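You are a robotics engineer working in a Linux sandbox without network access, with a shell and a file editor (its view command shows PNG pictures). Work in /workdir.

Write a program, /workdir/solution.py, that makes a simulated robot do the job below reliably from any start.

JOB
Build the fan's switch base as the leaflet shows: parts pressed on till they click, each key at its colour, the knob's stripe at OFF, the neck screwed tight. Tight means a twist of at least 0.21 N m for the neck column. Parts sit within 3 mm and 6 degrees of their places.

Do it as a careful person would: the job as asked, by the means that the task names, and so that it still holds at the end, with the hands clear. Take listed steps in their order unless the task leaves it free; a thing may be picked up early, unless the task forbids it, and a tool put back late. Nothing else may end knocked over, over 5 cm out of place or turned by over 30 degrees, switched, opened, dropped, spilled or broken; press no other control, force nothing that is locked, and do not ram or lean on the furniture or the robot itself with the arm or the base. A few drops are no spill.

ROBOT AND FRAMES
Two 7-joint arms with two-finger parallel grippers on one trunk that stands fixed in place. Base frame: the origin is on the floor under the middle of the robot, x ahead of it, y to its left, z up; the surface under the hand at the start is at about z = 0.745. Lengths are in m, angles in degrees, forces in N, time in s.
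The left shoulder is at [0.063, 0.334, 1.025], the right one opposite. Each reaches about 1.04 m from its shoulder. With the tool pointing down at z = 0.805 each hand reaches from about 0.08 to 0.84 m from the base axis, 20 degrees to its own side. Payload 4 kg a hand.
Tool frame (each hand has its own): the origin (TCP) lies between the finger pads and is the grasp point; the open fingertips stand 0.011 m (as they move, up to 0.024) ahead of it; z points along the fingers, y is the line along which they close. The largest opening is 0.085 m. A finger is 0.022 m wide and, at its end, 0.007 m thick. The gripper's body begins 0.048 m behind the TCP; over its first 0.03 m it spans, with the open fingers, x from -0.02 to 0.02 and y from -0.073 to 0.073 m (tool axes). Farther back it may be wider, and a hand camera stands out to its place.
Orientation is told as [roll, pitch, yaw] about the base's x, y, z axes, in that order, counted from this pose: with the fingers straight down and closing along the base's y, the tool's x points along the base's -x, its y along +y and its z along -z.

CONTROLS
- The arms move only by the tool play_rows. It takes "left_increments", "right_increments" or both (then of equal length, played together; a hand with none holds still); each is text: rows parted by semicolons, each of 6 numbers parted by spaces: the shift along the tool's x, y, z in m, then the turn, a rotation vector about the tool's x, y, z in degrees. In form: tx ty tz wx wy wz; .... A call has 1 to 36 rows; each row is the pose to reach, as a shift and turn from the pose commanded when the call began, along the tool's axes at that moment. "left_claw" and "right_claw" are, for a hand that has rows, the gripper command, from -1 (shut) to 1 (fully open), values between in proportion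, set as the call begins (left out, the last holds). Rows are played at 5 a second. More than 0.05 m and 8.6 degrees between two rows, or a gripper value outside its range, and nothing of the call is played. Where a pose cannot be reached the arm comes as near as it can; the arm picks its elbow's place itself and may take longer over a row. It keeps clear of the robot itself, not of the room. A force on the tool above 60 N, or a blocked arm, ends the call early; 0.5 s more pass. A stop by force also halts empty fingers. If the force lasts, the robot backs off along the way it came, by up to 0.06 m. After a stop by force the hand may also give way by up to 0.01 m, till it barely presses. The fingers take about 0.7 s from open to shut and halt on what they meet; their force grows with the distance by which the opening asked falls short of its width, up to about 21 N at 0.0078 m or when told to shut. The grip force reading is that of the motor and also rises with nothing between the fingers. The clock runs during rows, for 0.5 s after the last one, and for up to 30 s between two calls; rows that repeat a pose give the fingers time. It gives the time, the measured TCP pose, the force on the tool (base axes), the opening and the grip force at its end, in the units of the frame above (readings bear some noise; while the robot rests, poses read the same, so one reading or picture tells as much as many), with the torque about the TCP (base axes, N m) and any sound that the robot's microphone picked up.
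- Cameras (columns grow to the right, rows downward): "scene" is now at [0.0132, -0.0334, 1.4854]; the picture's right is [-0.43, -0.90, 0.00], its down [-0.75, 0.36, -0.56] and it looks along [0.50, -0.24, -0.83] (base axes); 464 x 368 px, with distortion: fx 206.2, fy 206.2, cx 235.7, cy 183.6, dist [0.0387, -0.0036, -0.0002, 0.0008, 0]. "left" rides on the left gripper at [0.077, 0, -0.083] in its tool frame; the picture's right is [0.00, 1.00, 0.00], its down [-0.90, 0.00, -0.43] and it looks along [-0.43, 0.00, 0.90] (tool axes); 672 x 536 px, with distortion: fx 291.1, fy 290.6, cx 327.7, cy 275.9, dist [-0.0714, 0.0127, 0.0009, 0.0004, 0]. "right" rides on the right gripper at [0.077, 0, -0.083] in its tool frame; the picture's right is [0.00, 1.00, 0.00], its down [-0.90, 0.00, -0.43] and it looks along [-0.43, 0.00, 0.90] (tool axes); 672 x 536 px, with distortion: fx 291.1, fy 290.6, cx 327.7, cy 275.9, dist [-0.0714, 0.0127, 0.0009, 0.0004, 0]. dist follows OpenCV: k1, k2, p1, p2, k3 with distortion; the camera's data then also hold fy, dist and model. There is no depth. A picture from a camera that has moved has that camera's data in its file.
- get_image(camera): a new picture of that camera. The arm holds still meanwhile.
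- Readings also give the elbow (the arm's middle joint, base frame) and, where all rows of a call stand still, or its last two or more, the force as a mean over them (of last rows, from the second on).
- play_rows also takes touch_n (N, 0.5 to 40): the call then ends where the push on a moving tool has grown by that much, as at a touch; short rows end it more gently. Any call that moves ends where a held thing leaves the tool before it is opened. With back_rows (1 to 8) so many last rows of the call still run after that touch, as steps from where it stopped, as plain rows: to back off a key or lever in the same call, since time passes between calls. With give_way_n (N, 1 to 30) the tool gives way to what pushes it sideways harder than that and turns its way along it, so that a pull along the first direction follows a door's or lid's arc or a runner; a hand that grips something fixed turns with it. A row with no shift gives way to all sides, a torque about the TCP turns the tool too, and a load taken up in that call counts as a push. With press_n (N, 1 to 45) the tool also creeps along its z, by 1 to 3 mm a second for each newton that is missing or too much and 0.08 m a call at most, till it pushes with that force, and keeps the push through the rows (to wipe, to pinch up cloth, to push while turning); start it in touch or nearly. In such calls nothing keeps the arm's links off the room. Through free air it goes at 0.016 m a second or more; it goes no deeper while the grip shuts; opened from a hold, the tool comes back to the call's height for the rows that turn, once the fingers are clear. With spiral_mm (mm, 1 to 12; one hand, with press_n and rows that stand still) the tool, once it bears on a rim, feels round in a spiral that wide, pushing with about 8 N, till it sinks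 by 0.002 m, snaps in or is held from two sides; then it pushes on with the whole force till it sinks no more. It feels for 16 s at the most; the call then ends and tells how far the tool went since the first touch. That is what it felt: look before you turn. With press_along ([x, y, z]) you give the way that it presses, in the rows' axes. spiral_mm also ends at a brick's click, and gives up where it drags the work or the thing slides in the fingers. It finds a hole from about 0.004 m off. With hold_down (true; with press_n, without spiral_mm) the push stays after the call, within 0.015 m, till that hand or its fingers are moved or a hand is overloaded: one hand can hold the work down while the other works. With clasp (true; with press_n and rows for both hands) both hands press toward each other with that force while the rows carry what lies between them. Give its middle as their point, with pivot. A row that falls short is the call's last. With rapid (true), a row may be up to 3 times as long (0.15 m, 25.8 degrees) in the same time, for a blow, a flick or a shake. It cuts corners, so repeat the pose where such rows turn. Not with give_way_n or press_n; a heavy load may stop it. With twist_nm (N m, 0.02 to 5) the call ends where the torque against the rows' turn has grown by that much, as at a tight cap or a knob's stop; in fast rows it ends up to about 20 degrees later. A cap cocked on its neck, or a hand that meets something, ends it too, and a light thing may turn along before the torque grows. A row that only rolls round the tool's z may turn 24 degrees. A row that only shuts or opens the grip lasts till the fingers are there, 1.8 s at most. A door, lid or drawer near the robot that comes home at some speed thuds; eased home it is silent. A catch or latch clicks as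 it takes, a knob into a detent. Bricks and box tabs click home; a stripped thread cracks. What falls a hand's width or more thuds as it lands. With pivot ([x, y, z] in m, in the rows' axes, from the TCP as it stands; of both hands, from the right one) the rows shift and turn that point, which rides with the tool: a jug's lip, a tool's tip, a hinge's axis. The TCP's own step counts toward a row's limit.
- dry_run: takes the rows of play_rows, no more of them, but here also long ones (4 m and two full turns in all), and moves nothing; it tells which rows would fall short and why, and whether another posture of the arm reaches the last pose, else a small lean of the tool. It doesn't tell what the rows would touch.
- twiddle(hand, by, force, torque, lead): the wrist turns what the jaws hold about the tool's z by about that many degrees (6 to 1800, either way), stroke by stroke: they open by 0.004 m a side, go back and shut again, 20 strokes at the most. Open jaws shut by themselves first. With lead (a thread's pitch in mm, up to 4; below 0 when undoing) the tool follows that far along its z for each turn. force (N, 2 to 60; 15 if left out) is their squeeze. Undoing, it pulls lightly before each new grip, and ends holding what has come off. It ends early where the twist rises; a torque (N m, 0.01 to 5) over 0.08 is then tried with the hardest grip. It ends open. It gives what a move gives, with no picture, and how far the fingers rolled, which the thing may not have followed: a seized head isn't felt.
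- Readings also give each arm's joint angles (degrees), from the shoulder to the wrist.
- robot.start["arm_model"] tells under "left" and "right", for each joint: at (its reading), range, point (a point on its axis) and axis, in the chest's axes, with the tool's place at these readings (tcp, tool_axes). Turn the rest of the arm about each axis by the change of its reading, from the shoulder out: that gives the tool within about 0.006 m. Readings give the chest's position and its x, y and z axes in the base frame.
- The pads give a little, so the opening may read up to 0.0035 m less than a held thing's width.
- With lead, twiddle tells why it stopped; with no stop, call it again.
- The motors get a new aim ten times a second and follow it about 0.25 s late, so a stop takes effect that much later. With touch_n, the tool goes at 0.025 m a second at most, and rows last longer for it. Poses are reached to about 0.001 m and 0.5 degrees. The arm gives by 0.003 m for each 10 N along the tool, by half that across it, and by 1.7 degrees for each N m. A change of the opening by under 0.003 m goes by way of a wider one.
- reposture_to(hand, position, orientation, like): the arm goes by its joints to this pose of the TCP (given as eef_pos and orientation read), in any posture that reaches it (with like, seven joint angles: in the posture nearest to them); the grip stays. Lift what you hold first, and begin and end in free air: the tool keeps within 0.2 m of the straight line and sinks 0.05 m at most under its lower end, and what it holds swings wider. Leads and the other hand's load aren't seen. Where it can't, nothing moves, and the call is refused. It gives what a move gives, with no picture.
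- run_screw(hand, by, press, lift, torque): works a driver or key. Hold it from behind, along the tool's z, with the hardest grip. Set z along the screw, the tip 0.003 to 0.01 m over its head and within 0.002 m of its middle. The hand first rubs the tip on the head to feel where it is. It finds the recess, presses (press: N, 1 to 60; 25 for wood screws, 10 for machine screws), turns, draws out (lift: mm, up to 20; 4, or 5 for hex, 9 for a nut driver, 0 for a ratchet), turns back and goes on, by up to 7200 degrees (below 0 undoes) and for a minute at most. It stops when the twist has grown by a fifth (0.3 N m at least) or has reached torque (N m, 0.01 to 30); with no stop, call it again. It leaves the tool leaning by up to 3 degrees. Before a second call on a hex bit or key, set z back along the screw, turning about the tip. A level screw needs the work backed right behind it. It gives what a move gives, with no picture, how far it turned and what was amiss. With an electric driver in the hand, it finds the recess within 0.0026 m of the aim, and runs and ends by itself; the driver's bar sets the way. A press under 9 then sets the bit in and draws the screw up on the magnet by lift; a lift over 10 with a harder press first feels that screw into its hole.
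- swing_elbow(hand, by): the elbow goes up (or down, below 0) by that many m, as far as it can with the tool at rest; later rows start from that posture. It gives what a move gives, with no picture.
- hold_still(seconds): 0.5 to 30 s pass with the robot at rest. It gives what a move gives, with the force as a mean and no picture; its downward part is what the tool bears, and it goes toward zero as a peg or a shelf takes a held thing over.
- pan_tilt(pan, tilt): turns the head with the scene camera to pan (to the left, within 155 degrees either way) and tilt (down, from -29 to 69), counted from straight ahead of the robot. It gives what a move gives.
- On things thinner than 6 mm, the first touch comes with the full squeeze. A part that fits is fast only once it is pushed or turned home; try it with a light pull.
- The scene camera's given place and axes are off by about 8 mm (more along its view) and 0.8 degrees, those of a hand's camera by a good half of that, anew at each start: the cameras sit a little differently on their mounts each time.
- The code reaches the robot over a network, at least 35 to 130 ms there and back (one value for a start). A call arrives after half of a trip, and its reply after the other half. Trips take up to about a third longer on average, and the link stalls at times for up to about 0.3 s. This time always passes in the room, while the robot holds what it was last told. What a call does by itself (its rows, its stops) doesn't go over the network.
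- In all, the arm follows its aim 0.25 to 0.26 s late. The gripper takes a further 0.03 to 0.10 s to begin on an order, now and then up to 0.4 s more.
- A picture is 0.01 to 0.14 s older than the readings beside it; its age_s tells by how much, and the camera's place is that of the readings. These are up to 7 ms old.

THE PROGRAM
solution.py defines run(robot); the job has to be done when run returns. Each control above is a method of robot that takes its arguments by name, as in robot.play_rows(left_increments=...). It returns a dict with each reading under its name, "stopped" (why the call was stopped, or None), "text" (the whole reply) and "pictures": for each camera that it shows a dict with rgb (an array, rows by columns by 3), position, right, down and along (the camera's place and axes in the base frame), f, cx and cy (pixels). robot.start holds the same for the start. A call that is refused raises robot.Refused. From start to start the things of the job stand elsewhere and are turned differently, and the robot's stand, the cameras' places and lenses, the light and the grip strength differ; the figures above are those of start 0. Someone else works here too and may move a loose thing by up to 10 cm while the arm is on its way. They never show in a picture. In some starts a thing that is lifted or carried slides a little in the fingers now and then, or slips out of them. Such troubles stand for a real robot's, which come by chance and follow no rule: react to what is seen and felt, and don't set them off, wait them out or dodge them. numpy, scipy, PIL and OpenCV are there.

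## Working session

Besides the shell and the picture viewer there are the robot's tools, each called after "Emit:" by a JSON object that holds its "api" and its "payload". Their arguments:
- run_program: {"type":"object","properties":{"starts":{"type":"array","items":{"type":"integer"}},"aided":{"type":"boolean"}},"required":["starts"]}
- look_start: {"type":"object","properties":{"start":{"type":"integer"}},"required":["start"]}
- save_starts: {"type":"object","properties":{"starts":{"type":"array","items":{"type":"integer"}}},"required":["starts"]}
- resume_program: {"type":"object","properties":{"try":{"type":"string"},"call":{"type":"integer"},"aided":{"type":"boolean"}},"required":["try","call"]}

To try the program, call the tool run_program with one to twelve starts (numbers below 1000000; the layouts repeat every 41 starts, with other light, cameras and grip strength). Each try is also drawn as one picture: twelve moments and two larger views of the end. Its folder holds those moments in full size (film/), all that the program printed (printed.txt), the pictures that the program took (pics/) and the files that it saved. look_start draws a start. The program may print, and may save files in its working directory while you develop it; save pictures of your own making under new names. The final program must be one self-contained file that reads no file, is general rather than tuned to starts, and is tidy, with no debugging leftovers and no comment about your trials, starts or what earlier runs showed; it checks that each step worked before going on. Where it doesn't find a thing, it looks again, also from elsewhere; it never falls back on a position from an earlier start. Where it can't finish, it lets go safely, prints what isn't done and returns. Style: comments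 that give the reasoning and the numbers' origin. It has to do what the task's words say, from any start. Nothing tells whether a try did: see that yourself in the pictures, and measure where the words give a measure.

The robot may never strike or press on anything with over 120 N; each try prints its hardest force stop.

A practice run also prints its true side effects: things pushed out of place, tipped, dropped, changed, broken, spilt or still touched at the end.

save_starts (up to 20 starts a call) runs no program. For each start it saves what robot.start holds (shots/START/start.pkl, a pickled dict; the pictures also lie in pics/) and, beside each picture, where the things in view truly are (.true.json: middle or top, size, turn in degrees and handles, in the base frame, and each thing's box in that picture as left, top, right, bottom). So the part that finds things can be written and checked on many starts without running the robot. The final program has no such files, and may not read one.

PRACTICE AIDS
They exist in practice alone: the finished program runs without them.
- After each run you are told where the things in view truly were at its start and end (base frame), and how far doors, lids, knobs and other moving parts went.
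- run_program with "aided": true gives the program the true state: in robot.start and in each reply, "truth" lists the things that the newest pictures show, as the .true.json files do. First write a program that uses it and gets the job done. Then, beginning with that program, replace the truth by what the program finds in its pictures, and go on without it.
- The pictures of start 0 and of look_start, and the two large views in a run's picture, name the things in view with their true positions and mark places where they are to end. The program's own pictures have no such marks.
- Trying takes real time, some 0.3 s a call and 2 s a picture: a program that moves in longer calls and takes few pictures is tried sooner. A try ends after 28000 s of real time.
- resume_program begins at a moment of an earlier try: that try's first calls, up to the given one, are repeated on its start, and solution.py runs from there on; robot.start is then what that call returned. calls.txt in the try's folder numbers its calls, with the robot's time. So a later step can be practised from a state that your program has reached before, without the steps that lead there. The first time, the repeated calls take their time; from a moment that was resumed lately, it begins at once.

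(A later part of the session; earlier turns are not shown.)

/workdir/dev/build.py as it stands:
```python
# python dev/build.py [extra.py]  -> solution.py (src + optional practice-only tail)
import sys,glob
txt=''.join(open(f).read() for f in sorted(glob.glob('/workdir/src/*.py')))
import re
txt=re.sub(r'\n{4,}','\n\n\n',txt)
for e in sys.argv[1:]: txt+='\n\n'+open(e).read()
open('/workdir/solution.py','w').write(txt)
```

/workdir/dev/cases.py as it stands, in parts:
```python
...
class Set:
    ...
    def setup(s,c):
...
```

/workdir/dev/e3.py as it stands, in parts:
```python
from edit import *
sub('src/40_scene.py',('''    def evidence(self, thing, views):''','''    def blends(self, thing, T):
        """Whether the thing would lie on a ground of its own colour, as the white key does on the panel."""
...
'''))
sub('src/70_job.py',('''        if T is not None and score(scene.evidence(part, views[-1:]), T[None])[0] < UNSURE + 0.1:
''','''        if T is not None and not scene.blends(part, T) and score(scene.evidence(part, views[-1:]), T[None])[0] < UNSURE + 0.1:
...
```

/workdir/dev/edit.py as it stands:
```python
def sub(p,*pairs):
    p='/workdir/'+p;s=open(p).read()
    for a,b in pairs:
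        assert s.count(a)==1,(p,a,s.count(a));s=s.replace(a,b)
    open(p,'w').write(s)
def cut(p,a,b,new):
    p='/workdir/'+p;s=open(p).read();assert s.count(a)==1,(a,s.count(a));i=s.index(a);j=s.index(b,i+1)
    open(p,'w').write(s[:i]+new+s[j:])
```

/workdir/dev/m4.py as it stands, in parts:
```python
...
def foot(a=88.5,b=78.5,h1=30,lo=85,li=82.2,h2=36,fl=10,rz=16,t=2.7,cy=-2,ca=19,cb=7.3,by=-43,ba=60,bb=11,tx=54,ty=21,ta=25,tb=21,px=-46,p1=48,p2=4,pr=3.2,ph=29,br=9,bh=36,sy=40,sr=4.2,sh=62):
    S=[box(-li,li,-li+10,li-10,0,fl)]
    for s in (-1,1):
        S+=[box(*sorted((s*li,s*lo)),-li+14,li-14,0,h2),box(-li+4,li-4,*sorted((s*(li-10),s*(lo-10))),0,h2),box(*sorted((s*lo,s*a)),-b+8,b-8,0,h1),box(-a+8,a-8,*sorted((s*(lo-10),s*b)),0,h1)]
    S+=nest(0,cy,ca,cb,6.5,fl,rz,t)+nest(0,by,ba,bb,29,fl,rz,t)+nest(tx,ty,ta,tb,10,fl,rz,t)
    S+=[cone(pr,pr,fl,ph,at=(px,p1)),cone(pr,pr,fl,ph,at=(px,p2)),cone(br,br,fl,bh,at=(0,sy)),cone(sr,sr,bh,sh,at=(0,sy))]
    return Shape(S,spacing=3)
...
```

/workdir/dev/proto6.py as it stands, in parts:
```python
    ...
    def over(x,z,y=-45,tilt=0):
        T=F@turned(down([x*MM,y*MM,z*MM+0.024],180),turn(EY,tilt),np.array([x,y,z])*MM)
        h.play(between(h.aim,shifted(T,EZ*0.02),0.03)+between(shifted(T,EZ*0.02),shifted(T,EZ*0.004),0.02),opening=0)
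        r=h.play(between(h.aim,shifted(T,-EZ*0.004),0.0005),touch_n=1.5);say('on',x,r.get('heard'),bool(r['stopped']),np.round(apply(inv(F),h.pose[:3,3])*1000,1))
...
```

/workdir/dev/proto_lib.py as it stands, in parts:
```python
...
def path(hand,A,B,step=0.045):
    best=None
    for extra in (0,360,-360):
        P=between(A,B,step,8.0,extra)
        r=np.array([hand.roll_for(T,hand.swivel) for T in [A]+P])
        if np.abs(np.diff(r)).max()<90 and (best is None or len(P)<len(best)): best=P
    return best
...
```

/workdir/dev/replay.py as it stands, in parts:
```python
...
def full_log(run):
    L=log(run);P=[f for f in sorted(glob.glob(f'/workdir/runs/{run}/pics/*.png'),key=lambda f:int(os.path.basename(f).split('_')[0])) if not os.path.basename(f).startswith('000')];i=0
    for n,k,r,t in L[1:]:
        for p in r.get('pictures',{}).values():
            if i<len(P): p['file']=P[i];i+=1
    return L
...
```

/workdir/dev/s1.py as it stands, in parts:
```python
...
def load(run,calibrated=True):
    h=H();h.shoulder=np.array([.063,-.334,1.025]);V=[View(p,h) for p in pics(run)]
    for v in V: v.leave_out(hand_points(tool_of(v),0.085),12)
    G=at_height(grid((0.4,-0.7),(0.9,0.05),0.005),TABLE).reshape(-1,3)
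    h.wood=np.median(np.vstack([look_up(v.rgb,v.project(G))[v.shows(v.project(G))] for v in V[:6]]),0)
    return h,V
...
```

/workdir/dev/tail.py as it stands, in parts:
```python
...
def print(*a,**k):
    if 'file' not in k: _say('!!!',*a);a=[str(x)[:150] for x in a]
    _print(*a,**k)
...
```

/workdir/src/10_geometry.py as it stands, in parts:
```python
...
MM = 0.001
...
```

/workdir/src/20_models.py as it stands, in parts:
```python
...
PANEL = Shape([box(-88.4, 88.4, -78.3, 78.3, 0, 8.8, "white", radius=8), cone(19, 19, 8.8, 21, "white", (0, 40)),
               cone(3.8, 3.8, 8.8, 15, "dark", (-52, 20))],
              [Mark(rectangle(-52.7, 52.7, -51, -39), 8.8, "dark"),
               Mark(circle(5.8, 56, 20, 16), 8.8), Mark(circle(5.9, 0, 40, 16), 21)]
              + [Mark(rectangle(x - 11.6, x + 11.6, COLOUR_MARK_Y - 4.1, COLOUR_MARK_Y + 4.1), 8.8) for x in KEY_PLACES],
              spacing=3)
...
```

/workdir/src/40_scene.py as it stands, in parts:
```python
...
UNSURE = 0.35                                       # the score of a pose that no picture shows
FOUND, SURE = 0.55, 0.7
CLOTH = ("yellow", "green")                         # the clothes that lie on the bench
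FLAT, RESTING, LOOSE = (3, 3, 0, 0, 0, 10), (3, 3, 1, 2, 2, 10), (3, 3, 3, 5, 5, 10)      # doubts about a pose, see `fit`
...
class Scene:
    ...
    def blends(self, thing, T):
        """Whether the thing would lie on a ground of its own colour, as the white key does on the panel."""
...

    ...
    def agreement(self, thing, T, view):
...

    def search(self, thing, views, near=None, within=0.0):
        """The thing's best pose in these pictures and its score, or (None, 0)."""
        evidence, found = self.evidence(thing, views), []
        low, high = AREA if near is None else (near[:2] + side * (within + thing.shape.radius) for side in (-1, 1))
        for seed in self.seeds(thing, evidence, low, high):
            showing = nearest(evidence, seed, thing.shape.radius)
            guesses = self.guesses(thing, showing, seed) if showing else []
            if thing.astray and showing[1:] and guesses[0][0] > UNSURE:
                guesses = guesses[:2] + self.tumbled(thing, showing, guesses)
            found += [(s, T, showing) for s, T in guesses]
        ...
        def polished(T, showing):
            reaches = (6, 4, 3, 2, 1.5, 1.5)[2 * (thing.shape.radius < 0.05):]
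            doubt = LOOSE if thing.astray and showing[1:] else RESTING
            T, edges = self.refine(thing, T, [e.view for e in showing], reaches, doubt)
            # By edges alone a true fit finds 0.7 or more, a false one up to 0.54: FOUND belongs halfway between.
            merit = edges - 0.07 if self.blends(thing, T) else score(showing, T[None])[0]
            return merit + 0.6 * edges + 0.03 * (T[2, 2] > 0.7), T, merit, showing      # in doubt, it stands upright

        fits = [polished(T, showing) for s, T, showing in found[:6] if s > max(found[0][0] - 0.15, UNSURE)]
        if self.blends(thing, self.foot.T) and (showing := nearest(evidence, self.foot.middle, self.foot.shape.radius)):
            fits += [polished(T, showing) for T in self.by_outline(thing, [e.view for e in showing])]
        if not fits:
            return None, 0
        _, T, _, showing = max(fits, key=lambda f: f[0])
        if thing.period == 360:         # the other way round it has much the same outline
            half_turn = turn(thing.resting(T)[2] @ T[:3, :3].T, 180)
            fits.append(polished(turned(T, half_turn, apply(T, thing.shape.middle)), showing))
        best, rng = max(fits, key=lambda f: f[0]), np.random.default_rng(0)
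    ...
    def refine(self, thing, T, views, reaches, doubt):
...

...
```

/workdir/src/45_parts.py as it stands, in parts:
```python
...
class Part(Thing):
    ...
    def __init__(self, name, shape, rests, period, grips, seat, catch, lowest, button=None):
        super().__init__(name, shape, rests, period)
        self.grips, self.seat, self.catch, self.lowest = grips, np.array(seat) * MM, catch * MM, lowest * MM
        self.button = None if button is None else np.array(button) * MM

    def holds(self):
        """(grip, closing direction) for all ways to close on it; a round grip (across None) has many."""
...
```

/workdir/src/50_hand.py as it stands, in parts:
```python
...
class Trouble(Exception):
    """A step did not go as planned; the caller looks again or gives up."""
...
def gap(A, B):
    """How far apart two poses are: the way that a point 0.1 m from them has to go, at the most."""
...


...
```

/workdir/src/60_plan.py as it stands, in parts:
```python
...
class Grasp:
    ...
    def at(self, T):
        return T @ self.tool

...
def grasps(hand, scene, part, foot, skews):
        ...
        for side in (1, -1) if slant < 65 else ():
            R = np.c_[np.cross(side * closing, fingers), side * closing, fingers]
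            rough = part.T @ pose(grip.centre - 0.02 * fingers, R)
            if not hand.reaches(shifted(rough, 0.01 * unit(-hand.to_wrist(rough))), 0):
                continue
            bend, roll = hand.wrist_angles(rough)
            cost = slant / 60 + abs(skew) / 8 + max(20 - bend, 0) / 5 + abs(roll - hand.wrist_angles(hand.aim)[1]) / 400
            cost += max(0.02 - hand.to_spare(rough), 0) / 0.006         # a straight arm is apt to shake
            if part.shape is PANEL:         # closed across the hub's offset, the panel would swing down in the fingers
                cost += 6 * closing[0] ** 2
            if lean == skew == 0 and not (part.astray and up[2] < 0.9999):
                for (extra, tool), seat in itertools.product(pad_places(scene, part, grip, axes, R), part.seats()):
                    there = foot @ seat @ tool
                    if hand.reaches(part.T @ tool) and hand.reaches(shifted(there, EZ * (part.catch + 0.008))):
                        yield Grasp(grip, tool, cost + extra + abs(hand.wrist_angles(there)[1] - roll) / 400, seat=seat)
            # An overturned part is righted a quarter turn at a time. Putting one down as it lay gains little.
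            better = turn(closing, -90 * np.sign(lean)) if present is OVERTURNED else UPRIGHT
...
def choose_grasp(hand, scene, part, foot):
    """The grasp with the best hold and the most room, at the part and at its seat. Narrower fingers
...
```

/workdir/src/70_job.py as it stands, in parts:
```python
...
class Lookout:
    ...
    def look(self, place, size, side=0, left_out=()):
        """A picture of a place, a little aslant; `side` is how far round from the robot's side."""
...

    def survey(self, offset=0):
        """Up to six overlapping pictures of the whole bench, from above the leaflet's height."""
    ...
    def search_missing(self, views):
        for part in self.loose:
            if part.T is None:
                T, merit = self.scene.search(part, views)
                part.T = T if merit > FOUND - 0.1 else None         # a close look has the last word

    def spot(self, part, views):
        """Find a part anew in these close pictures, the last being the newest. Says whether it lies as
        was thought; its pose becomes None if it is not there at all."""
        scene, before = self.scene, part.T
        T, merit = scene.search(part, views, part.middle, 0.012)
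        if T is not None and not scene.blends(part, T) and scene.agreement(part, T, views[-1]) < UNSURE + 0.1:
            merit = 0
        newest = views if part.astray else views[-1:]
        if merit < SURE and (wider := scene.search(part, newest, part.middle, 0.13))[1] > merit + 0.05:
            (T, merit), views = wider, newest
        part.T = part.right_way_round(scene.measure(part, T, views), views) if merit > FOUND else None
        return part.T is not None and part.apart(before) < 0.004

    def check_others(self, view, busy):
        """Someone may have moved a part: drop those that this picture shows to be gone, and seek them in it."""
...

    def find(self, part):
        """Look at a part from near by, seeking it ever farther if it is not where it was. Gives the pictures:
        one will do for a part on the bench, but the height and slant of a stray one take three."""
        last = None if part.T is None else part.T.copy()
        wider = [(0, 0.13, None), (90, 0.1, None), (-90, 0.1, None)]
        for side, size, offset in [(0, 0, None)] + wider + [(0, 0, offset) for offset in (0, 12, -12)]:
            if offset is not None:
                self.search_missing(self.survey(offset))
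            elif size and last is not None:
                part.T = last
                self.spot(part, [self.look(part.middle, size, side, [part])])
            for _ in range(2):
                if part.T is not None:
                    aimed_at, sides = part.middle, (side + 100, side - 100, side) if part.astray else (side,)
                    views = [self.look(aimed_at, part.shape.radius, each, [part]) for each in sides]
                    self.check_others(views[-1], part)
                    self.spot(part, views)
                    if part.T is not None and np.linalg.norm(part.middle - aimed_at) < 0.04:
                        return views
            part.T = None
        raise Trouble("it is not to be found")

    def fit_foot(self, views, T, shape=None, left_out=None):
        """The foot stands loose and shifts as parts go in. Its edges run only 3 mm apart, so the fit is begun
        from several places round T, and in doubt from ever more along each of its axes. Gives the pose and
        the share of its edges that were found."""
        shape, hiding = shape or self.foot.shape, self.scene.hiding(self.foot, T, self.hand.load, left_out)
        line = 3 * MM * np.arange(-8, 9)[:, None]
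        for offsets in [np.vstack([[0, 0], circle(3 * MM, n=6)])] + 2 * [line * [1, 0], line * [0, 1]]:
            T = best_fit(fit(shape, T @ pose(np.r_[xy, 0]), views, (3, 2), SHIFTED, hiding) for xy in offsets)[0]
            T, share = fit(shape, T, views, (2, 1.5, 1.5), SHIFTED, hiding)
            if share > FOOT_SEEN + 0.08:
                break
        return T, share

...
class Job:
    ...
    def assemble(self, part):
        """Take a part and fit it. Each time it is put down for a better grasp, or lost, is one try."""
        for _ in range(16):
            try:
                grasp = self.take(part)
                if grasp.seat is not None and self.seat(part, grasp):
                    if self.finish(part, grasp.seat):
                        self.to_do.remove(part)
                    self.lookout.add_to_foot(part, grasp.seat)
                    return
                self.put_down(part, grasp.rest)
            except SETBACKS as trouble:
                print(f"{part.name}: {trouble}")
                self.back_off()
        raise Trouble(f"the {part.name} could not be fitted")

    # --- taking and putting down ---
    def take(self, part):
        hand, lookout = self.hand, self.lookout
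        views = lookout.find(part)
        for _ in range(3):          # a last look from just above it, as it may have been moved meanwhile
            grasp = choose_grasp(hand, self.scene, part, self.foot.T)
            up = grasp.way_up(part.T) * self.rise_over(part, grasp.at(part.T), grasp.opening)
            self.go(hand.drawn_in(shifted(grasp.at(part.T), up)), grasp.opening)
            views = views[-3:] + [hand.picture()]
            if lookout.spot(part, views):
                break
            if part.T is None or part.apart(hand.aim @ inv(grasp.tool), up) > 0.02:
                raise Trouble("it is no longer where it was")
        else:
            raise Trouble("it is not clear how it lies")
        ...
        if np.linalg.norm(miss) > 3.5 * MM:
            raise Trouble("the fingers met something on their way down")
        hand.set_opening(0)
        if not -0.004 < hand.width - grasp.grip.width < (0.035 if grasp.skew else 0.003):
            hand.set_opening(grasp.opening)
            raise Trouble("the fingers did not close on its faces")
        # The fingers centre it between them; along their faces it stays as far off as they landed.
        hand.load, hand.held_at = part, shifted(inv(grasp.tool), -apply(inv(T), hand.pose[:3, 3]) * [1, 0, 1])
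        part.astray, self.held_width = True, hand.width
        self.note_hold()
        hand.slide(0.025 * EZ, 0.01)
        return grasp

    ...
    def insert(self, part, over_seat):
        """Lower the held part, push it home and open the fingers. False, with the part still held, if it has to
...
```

```bash
cd /workdir/dev; cat dbg.py | cut -c1-220; cat cases.py | cut -c1-220; ls ../runs/039_start114/pics | sed -n '68,76p'; cat > /tmp/v1.py <<'EOF'
import sys; sys.path.insert(0,'/workdir/dev')
from replay import *
def pic(run,call):
    L=full_log(run);p=L[call][2]['pictures']['right'];return cv2.imread(p['file'])
ims=[pic('039_start114',263),pic('039_start114',265),pic('039_start90',293),pic('039_start89',86),pic('039_start89',89),pic('039_start89',92)]
ims=[cv2.resize(i[120:420,186:486],(450,450),interpolation=cv2.INTER_CUBIC) for i in ims]
cv2.imwrite('/tmp/o.png',np.vstack([np.hstack(ims[:3]),np.hstack(ims[3:])]))
EOF
python /tmp/v1.py
```

```text
# helpers on top of replay: views with truth
import sys,os
os.environ['OMP_NUM_THREADS']='1'
from replay import *
import numpy as np,cv2
from scipy.spatial.transform import Rotation
def go(run,stop=10**9,own=True):
    V=[None]
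    def hook(g):
        f=g['Hand'].picture
        def picture(s):
            v=f(s);v.truth=g['_S']['truth'];v.call=g['_S']['n'];v.tool=s.pose;v.width=s.width;V.append(v);return v
        g['Hand'].picture=picture
    g,job,loc=replay(run,stop,own,hook)
    return g,job,loc,V
def draw(g,v,sh,T,size=400,rad=None,gamma=0.6,others=(),reach=2,show=True,at=None):
    c=g['apply'](T,sh.middle) if at is None else at;u=v.project(c);z=g['apply'](g['inv'](v.pose),c)[2];r=(rad or sh.radius*1.3)*v.f/z;k=size/(2*r)
    M=np.array([[-k,0,size/2+k*u[0]],[0,-k,size/2+k*u[1]]])
    a=cv2.warpAffine(v.rgb[...,::-1].copy(),M,(size,size),flags=cv2.INTER_CUBIC);a=(255*(a/255.)**gamma).astype(np.uint8)
    if show:
        idx,P,gg,r,w=g['match_edges'](v,sh,T,reach,others)
        for p,rr,ww in zip(v.project(P)@M[:,:2].T+M[:,2],r,w):
            cv2.circle(a,tuple(int(round(x*8)) for x in p),10,(0,255,0) if abs(rr)<0.6 and ww>0.3 else (0,0,255),-1,cv2.LINE_AA,3)
    return a
def tile(ims,n,f):
    ims=list(ims)
    while len(ims)%n: ims.append(np.zeros_like(ims[0]))
    cv2.imwrite(f,np.vstack([np.hstack(ims[i:i+n]) for i in range(0,len(ims),n)]))
def upright(g,t,sh):
    return g['pose'](np.array(t['centre'])-[0,0,sh.middle[2]],g['turn']([0,0,1],t['yaw']))
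def quick(run,g=None):
    """views of a run without replaying: gives g, lazily built list of (call, make_view, truth, readings)"""
    import re,types
    g=g or load();L=full_log(run);txt=open(f'/workdir/runs/{run}/steps.txt').read()
    m=re.search(r'bearings mount \[(.*?)\] \[(.*?)\] wood \[(.*?)\]',txt);t,r,w=(np.array(x.split(),float) for x in m.groups())
    hand=g['Hand'](types.SimpleNamespace(start=L[0][2],Refused=Exception),'right',dict(L[0][2]));hand.wood=w
    hand.mount_error=g['pose'](t/1000,Rotation.from_rotvec(r,degrees=True).as_matrix())
    R=dict(L[0][2]);out=[]
    for i,(n,k,rep,_) in enumerate(L):
        R.update({a:b for a,b in rep.items() if a.startswith('right')})
        if n=='get_image':
            def make(rep=rep,R=dict(R)):
                hand.readings=R;p=rep['pictures']['right'];hand.call=lambda *a,**k:{'pictures':{'right':dict(p,rgb=cv2.imread(p['file'])[...,::-1])}}
                v=hand.picture();v.tool=hand.pose;v.width=hand.width;return v
            out.append((i,make,rep.get('truth',[]),dict(R)))
    return g,out
# python cases.py get RUN...   : pull every Scene.search call out of a run (replayed with its own code)
# python cases.py test [RUN...] [name=part] : run them through the current src
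import sys,os,pickle,time,glob
os.environ['OMP_NUM_THREADS']='1'
from replay import *
D='/workdir/dev/cases/';os.makedirs(D,exist_ok=True)
def get(run):
    C=[];P=[]
    def hook(g):
        vi=g['View'].__init__
        def init(s,p,h): vi(s,p,h);s.pic={k:v for k,v in p.items() if k!='rgb'}
        g['View'].__init__=init
        f=g['Hand'].picture
        def picture(s):
            v=f(s);v.i=len(P);P.append(dict(pic=v.pic,free=np.packbits(v.free),past=np.packbits(v.past_fingers),truth=g['_S']['truth'],call=g['_S']['n'],tool=s.pose,width=s.width,load=s.load and s.load.name,held=s.held_a
        g['Hand'].picture=picture
        se=g['Scene'].search
        def search(s,th,views,near=None,within=0.0,*a,**k):
            r=se(s,th,views,near,within,*a,**k);h=views[0].hand
            C.append(dict(name=th.name,views=[v.i for v in views],near=near,within=within,T={t.name:t.T for t in s.things},fitted=list(F),board=s.board,mount=h.mount_error.copy(),wood=h.wood,old=r,astray=getattr(th,'astr
        g['Scene'].search=search
        ad=g['Lookout'].add_to_foot
        def add(s,p,seat): F.append((p.name,seat));ad(s,p,seat)
        g['Lookout'].add_to_foot=add
    F=[];replay(run,int(os.environ.get('STOP',10**9)),own=True,hook=hook);pickle.dump((C,P),open(D+run+'.pkl','wb'))
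class H: shoulder=np.array([.063,-.334,1.025])
class Set:
    def __init__(s,g,run): s.g=g;s.C,s.P=pickle.load(open(D+run+'.pkl','rb'));s.h=H();s.V={};s.feet={0:g['FOOT']}
    def view(s,i):
        if i not in s.V:
            p=s.P[i];v=s.g['View'](dict(p['pic'],rgb=cv2.imread(p['pic']['file'])[...,::-1]),s.h)
            v.free,v.past_fingers=(np.unpackbits(p[k])[:v.free.size].reshape(v.free.shape)>0 for k in ('free','past'));s.V[i]=v
            for k in list(s.V)[:-14]: del s.V[k]
        return s.V[i]
    def setup(s,c):
        g=s.g;s.h.mount_error=c['mount'];s.h.wood=c['wood'];parts={p.name:p for p in sum(g['make_parts'](),[])}
        n=len(c['fitted'])
        for k in range(1,n+1):
            if k not in s.feet: nm,seat=c['fitted'][k-1];s.feet[k]=s.feet[k-1].joined(parts[nm].shape,seat)
        parts['foot']=g['Thing']('foot',s.feet[n]);parts['leaflet']=g['Thing']('leaflet',g['LEAFLET'])
        if any(f[0]=='panel' for f in c['fitted']): parts['foot'].tint='white'
        for k,T in c['T'].items(): parts[k].T=T
        S=g['Scene'](parts['foot'],[parts[k] for k in c['T'] if k!='foot']);S.board=c['board'];S.deck=c.get('deck',0.01);parts[c['name']].astray=c.get('astray',False);return S,parts[c['name']],[s.view(i) for i in c['view
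def error(g,th,T,truth):
    if T is None: return True,'None'
    L=[t for t in truth if g['_NAME'].get(t['name'],t['name'])==th.name or (t['name']=='speed key' and th.name.endswith(' key'))]
    if not L: return False,'no truth'
    m=g['apply'](T,th.shape.middle);t=min(L,key=lambda t:np.linalg.norm(t['centre']-m));e=(m-t['centre'])*1000;p=th.period;tilt=g['angle'](T[:3,2],g['EZ'])
    dy=(g['heading'](T[:3,0])-t['yaw']+p/2)%p-p/2 if p and t['tilt']<60 else 0
    return np.linalg.norm(e)>2.5 or abs(tilt-t['tilt'])>8 or abs(dy)>4,f"e={e} tilt {tilt:.0f}/{t['tilt']} dyaw {dy:.0f}"
def test(run,g,only=None):
    s=Set(g,run);sc={}
    for k,c in enumerate(s.C):
        if c['name']=='foot' or (only and only not in c['name']): continue
        if os.environ.get('ASTRAY') and not c.get('astray'): continue
        S,th,V=s.setup(c);T,m=S.search(th,V,c['near'],c['within'])
        if T is not None and c['near'] is not None: T=S.measure(th,T,V)
        truth=sum([s.P[i]['truth'] for i in (c['views'] if c['near'] is None else c['views'][-1:])],[])
        bad,txt=error(g,th,T,truth);sc.setdefault(c['name'],[]).append(m)
        if bad or m<0.65: print(f"  {run} #{k} {c['name']} pics {c['views'][-3:]} w={c['within']} {m:.2f} (was {c['old'][1]:.2f}) {txt}",'BAD' if bad else '')
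    print(run,' '.join(f"{k[:6]} {np.min(v):.2f}/{np.mean(v):.2f}" for k,v in sc.items()),flush=True)
if __name__=='__main__':
    A=[a for a in sys.argv[2:] if '=' not in a];only=next((a[5:] for a in sys.argv if a.startswith('name=')),None)
    if sys.argv[1]=='get':
        for r in A: get(r)
    else:
        g=load();g['_S']['f']=open('/dev/null','w')
        for r in A or sorted(os.path.basename(f)[:-4] for f in glob.glob(D+'*.pkl')): test(r,g,only)
129_right.png
132_right.json
132_right.png
137_right.json
137_right.png
146_right.json
146_right.png
148_right.json
148_right.png
```

View /tmp/o.png

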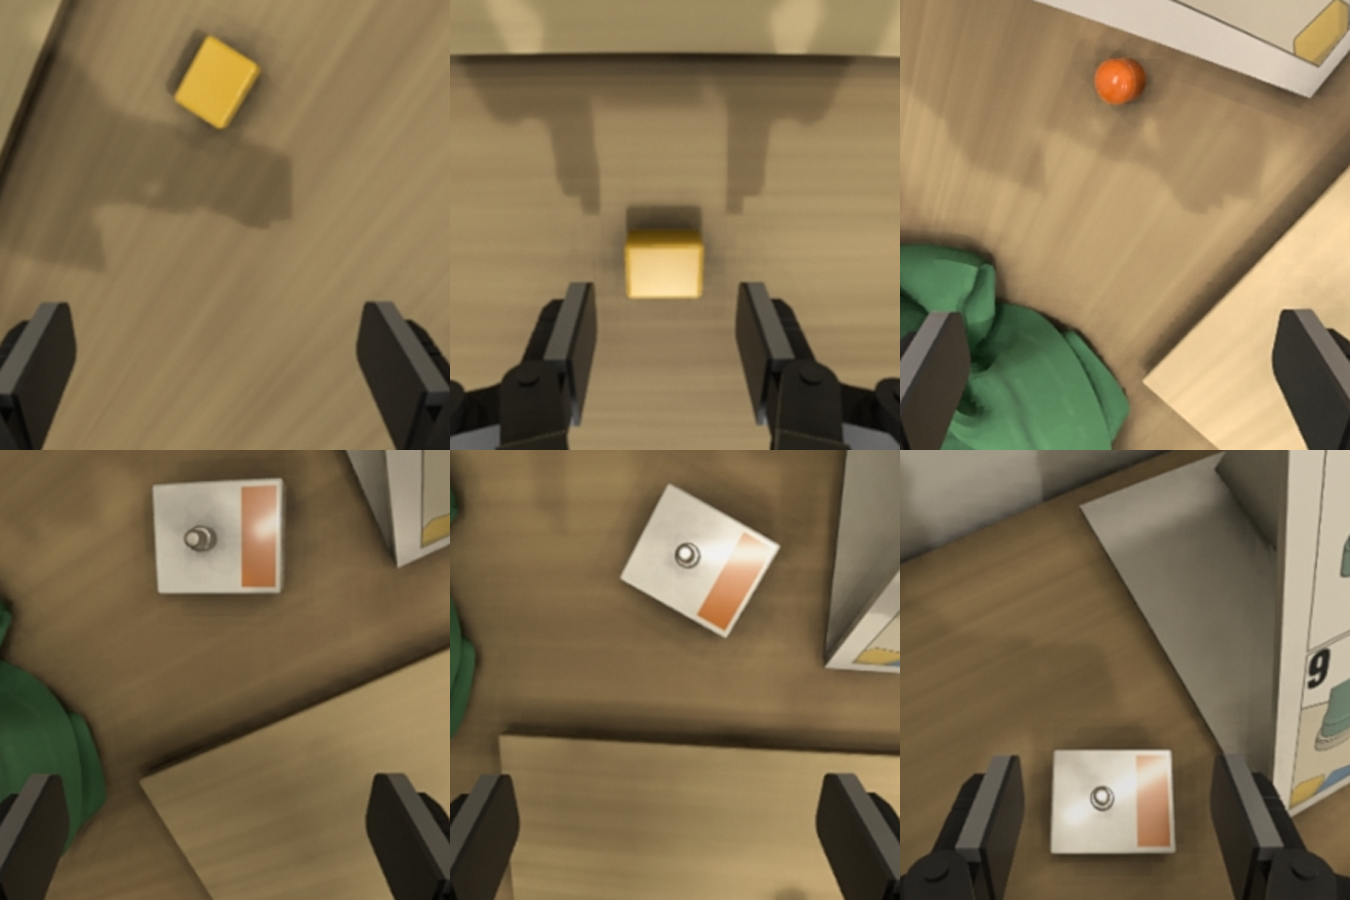

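```bash
cd /workdir/dev; ls cases; (STOP=300 python cases.py get 039_start114; python cases.py get 039_start109 039_start105 037_start113) > /tmp/c1.txt 2>&1 & (python cases.py get 039_start89 039_start90 039_start118 039_start94) > /tmp/c2.txt 2>&1; wait; tail -3 /tmp/c1.txt /tmp/c2.txt
```

```text
019_start33.pkl
019_start37.pkl
019_start39.pkl
031_start44.pkl
031_start54.pkl
tail: option used in invalid context -- 3
```

```bash
cd /workdir/dev; cat /tmp/c1.txt /tmp/c2.txt | cut -c1-150; cat > /tmp/e1.py <<'EOF'
import sys; sys.path.insert(0,'/workdir/dev')
from cases import *
g=load();g['_S']['f']=open('/dev/null','w');rng=np.random.default_rng(0)
P={};A={}
for run in sys.argv[1:]:
    s=Set(g,run)
    for k,c in enumerate(s.C):
        if c['name']=='foot' or c['near'] is None or c['within']>0.05 or c['old'][0] is None or c['old'][1]<0.6: continue
        S,th,V=s.setup(c);T=c['old'][0];v=V[-1]
        a=S.agreement(th,T,v);e=S.refine(th,T,[v],(2,1.5),g['SHIFTED'])[1];P.setdefault(th.name,[]).append((a,e))
        if a<0.6 or e<0.55: print(run,k,th.name,'call',s.P[c['views'][-1]]['call'],'colour %.2f edges %.2f'%(a,e))
        for i in range(5):
            d=g['turn']([0,0,1],rng.uniform(0,360))@[rng.uniform(0.012,0.06),0,0];T2=g['shifted'](T,d)
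            A.setdefault(th.name,[]).append(S.refine(th,T2,[v],(2,1.5),g['SHIFTED'])[1])
for n in P: print(n,len(P[n]),'colour min %.2f'%np.min(P[n],0)[0],'edges',np.percentile(np.array(P[n])[:,1],[0,10,50]).round(2),'absent',np.percentile(A[n],[50,95,100]).round(2))
EOF
python /tmp/e1.py 039_start114 039_start109 039_start105 037_start113 > /tmp/c1.txt 2>&1 & python /tmp/e1.py 039_start89 039_start90 039_start118 039_start94 > /tmp/c2.txt 2>&1; wait; cat /tmp/c1.txt /tmp/c2.txt
```

```text
yellow key: it is no longer where it was
yellow key: it is no longer where it was
stopped: End('end')
panel: it slipped out of the fingers
capacitor: it is no longer where it was
red key: it is no longer where it was
timer: no way to take the timer
timer: it is no longer where it was
neck: it slipped out of the fingers
red key: it is no longer where it was
lens: no way to take the lens
lens: no way to take the lens
lens: no way to take the lens
lens: no way to take the lens
lens: no way to take the lens
lens: no way to take the lens
lens: no way to take the lens
lens: no way to take the lens
lens: no way to take the lens
timer: it slipped out of the fingers
panel: it slipped out of the fingers
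039_start114 32 neck call 153 colour 0.85 edges 0.53
039_start114 45 yellow key call 265 colour 0.40 edges 0.73
039_start114 49 yellow key call 283 colour 0.40 edges 0.67
039_start109 32 neck call 168 colour 0.81 edges 0.54
039_start109 33 neck call 170 colour 0.88 edges 0.42
039_start105 29 neck call 152 colour 0.81 edges 0.50
037_start113 30 neck call 126 colour 0.85 edges 0.53
037_start113 31 neck call 128 colour 0.88 edges 0.49
037_start113 32 neck call 139 colour 0.87 edges 0.49
037_start113 33 neck call 141 colour 0.83 edges 0.49
037_start113 34 red key call 158 colour 0.90 edges 0.53
037_start113 52 lens call 294 colour 0.89 edges 0.53
weight 10 colour min 0.89 edges [0.6 0.6 0.7] absent [0.1 0.1 0.2]
capacitor 15 colour min 0.78 edges [0.6 0.6 0.7] absent [0.  0.1 0.3]
switch block 8 colour min 0.62 edges [0.6 0.6 0.6] absent [0.1 0.2 0.2]
timer 12 colour min 0.60 edges [0.6 0.7 0.8] absent [0.1 0.1 0.2]
panel 17 colour min 0.75 edges [0.7 0.8 0.8] absent [0.1 0.2 0.4]
neck 10 colour min 0.80 edges [0.4 0.5 0.5] absent [0.  0.1 0.2]
red key 16 colour min 0.83 edges [0.5 0.6 0.8] absent [0.  0.2 0.3]
blue key 8 colour min 0.88 edges [0.7 0.7 0.8] absent [0.  0.2 0.3]
white key 8 colour min 0.82 edges [0.8 0.8 0.9] absent [0.  0.2 0.2]
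yellow key 20 colour min 0.40 edges [0.7 0.7 0.7] absent [0.  0.1 0.2]
knob 8 colour min 0.86 edges [0.7 0.7 0.8] absent [0.1 0.1 0.1]
lens 6 colour min 0.73 edges [0.5 0.6 0.6] absent [0.  0.2 0.2]
039_start89 25 timer call 89 colour 0.73 edges 0.29
039_start89 26 timer call 92 colour 0.77 edges 0.16
039_start89 35 neck call 155 colour 0.86 edges 0.54
039_start89 36 neck call 157 colour 0.85 edges 0.51
039_start90 27 neck call 135 colour 0.80 edges 0.54
039_start90 28 neck call 137 colour 0.80 edges 0.53
039_start90 31 neck call 155 colour 0.90 edges 0.50
039_start90 33 neck call 171 colour 0.86 edges 0.51
039_start90 41 blue key call 212 colour 0.88 edges 0.52
039_start90 47 yellow key call 264 colour 0.46 edges 0.79
039_start90 54 lens call 302 colour 0.87 edges 0.49
039_start90 59 lens call 317 colour 0.89 edges 0.54
039_start118 35 neck call 199 colour 0.90 edges 0.52
039_start118 36 neck call 201 colour 0.86 edges 0.47
039_start118 37 neck call 214 colour 0.88 edges 0.52
039_start118 38 neck call 216 colour 0.81 edges 0.52
039_start118 46 yellow key call 289 colour 0.47 edges 0.71
weight 8 colour min 0.87 edges [0.6 0.7 0.8] absent [0.  0.1 0.2]
capacitor 12 colour min 0.74 edges [0.6 0.7 0.8] absent [0.  0.2 0.2]
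switch block 10 colour min 0.64 edges [0.6 0.6 0.7] absent [0.1 0.2 0.3]
timer 19 colour min 0.65 edges [0.2 0.7 0.8] absent [0.1 0.2 0.2]
panel 18 colour min 0.73 edges [0.8 0.8 0.9] absent [0.1 0.2 0.4]
neck 18 colour min 0.80 edges [0.5 0.5 0.5] absent [0.1 0.2 0.2]
red key 9 colour min 0.86 edges [0.6 0.7 0.8] absent [0.  0.1 0.2]
blue key 8 colour min 0.87 edges [0.5 0.7 0.8] absent [0.  0.1 0.2]
white key 18 colour min 0.79 edges [0.7 0.7 0.8] absent [0.  0.2 0.3]
yellow key 12 colour min 0.46 edges [0.7 0.7 0.8] absent [0.  0.2 0.4]
knob 10 colour min 0.84 edges [0.8 0.8 0.8] absent [0.1 0.1 0.2]
lens 19 colour min 0.82 edges [0.5 0.6 0.6] absent [0.  0.1 0.2]
```

```bash
cd /workdir/dev; python - <<'EOF'
from edit import sub,cut
sub('src/40_scene.py',
('''FOUND, SURE = 0.55, 0.7
''','''FOUND, SURE = 0.55, 0.7                             # scores at which a thing counts as found, and as beyond doubt
SHARP = 0.55                                        # a share of its edges that bare wood never yields (0.4 at the most)
'''),
('''    def search(self, thing, views, near=None, within=0.0):
''','''    def stands_out(self, thing, T, view):
        """Whether its edges alone show the thing to be there. Glare can wash out the colour of its top."""
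        return self.refine(thing, T, [view], (2, 1.5), FLAT)[1] > SHARP

    def search(self, thing, views, near=None, within=0.0):
'''),
('''        fits = [polished(T, showing) for s, T, showing in found[:6] if s > max(found[0][0] - 0.15, UNSURE)]
''','''        upright = [i for i, (_, T, _) in enumerate(found) if T[2, 2] > 0.7][:2]       # too likely to drop on colour alone
        fits = [polished(T, showing) for i, (s, T, showing) in enumerate(found)
                if s > UNSURE and (i in upright or i < 6 and s > found[0][0] - 0.15)]
'''))
sub('src/45_parts.py',('''        self.button = None if button is None else np.array(button) * MM
''','''        self.button = None if button is None else np.array(button) * MM
        self.shunned = []       # the tool poses of the tries to take it that came to nothing
'''))
sub('src/60_plan.py',('''            if part.shape is PANEL:         # closed across''','''            cost += 2 * sum(gap(rough, failed) < 0.04 for failed in part.shunned)
            if part.shape is PANEL:         # closed across'''))
sub('src/70_job.py',
('''        if T is not None and not scene.blends(part, T) and scene.agreement(part, T, views[-1]) < UNSURE + 0.1:
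            merit = 0
        newest = views if part.astray else views[-1:]
        if merit < SURE and (wider''','''        sharp = T is not None and scene.stands_out(part, T, views[-1])
        if T is not None and not sharp and scene.agreement(part, T, views[-1]) < UNSURE + 0.1:
            merit = 0
        newest = views if part.astray else views[-1:]
        if merit < (FOUND if sharp else SURE) and (wider'''),
('''        for part in self.loose:
            if part is not busy and part.T is not None and self.scene.agreement(part, part.T, view) < 0.15:
                T, merit = self.scene.search(part, [view], part.middle, 0.13)
                part.T = T if merit > FOUND else None
''','''        scene = self.scene
        for part in [part for part in self.loose if part is not busy and part.T is not None]:
            if scene.agreement(part, part.T, view) < 0.15 and not scene.stands_out(part, part.T, view):
                T, merit = scene.search(part, [view], part.middle, 0.13)
                part.T = T if merit > FOUND else None
'''))
cut('src/70_job.py','    def find(self, part):','    def fit_foot(','''    def find(self, part, thorough):
        """Look at a part from near by, seeking it ever farther if it is not where it was. Gives the pictures.
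        One will do for a part that stands upright on the bench. It takes three to tell the height and slant
        of a stray one, and to be sure that one has fallen over."""
        last = None if part.T is None else part.T.copy()
        wider = [(0, 0.13, None), (90, 0.1, None), (-90, 0.1, None)]
        for side, size, offset in [(0, 0, None)] + wider + [(0, 0, offset) for offset in (0, 12, -12)]:
            if offset is not None:
                self.search_missing(self.survey(offset))
            elif size and last is not None:
                part.T = last
                self.spot(part, [self.look(part.middle, size, side, [part])])
            for _ in range(3):
                if part.T is None:
                    break
                aimed_at, thorough = part.middle, thorough or part.astray or part.T[2, 2] < 0.7
                sides = (side + 100, side - 100, side) if thorough else (side,)
                views = [self.look(aimed_at, part.shape.radius, each, [part]) for each in sides]
                self.check_others(views[-1], part)
                self.spot(part, views)
                if part.T is not None and np.linalg.norm(part.middle - aimed_at) < 0.04 and (thorough or part.T[2, 2] > 0.7):
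                    return views
            part.T = None
        raise Trouble("it is not to be found")

''')
sub('src/70_job.py',
('''        for _ in range(16):
            try:
                grasp = self.take(part)
''','''        troubled = False
        for _ in range(16):
            try:
                grasp = self.take(part, troubled)
'''),
('''                print(f"{part.name}: {trouble}")
''','''                print(f"{part.name}: {trouble}")
                troubled = True
'''),
('''    def take(self, part):
        hand, lookout = self.hand, self.lookout
        views = lookout.find(part)
        for _ in range(3):          # a last look from just above it, as it may have been moved meanwhile
            grasp = choose_grasp(hand, self.scene, part, self.foot.T)
''','''    def take(self, part, thorough):
        hand, lookout, shunned = self.hand, self.lookout, part.shunned
        views = lookout.find(part, thorough)
        for _ in range(3):          # a last look from just above it, as it may have been moved meanwhile
            part.shunned = shunned
            grasp = choose_grasp(hand, self.scene, part, self.foot.T)
            part.shunned = shunned + [grasp.at(part.T)]         # till the part is in hand
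'''),
('''        part.astray, self.held_width = True, hand.width
''','''        part.astray, part.shunned, self.held_width = True, [], hand.width
'''))
EOF
cat > /tmp/e2.py <<'EOF'
import sys; sys.path.insert(0,'/workdir/dev')
from cases import *
g=load();g['_S']['f']=open('/dev/null','w')
for run in sys.argv[1:]:
    s=Set(g,run);n=0;t0=time.time()
    for k,c in enumerate(s.C):
        if c['name']=='foot': continue
        S,th,V=s.setup(c);T,m=S.search(th,V,c['near'],c['within']);n+=1;O=c['old'][0]
        if (T is None)!=(O is None) or (T is not None and (np.linalg.norm(g['apply'](T,th.shape.middle)-g['apply'](O,th.shape.middle))>0.001 or g['angle'](T[:3,2],O[:3,2])>5)):
            print(run,k,th.name,len(V),c['within'],'was %.2f'%c['old'][1],O is not None and g['_vs'](th,O),'now %.2f'%m,T is not None and g['_vs'](th,T),flush=True)
    print(run,n,round(time.time()-t0))
EOF
python /tmp/e2.py 039_start114 039_start109 039_start105 037_start113 > /tmp/c1.txt 2>&1 & python /tmp/e2.py 039_start89 039_start90 039_start118 039_start94 > /tmp/c2.txt 2>&1; wait; cat /tmp/c1.txt /tmp/c2.txt
```

```text
039_start114 52 30
039_start109 49 60
039_start105 44 32
037_start113 53 36
039_start89 24 timer 1 0.13 was 0.74 at [839.4  -1.6 768.1] yaw 56.3 tilt 89 now 0.65 at [831.8 -13.3 765.4] yaw 61.9 tilt 2
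039_start89 52 35
039_start90 63 36
039_start118 50 49
039_start94 53 32
```

```bash
cd /workdir; ls src dev; wc -l src/*.py; awk 'length>125 {print FILENAME": "FNR}' src/*.py; python dev/build.py dev/tail.py; python -m py_compile solution.py && echo ok; wc -l solution.py
```

```text
dev:
L
bak
base.py
build.py
c1.py
c2.py
c3.py
c4.py
cases
cases.py
collect.py
colours.pkl
dbg.py
drift.py
drops.py
e1.py
e2.py
e3.py
edit.py
explore1.py
explore2.py
explore3.py
g1.py
k1.py
k2.py
k3.py
k4.py
k5.py
k6.py
k7.py
k8.py
k9.py
lib.py
m1.py
m2.py
m3.py
m4.py
m5.py
mfit.py
mount20.pkl
mount31.pkl
mounts.pkl
o1.txt
o2.txt
p1.py
p2.py
p3.py
pall.sh
par.sh
proto1.py
proto2.py
proto3.py
proto4.py
proto5.py
proto6.py
proto7.py
proto_lib.py
reach.py
rec.py
replay.py
s1.py
s2.py
s3.py
s34.py
s4.py
sheet.py
state.py
t34.py
t_ast.py
t_foot.py
t_hop.py
t_side.py
tail.py
truth.py
v.png
v1.png
v2.png
v3.png

src:
00_head.py
10_geometry.py
20_models.py
30_view.py
40_scene.py
45_parts.py
50_hand.py
60_plan.py
70_job.py
    10 src/00_head.py
   259 src/10_geometry.py
   102 src/20_models.py
   185 src/30_view.py
   362 src/40_scene.py
    95 src/45_parts.py
   302 src/50_hand.py
   263 src/60_plan.py
   557 src/70_job.py
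  2135 total
ok
2209 solution.py
```

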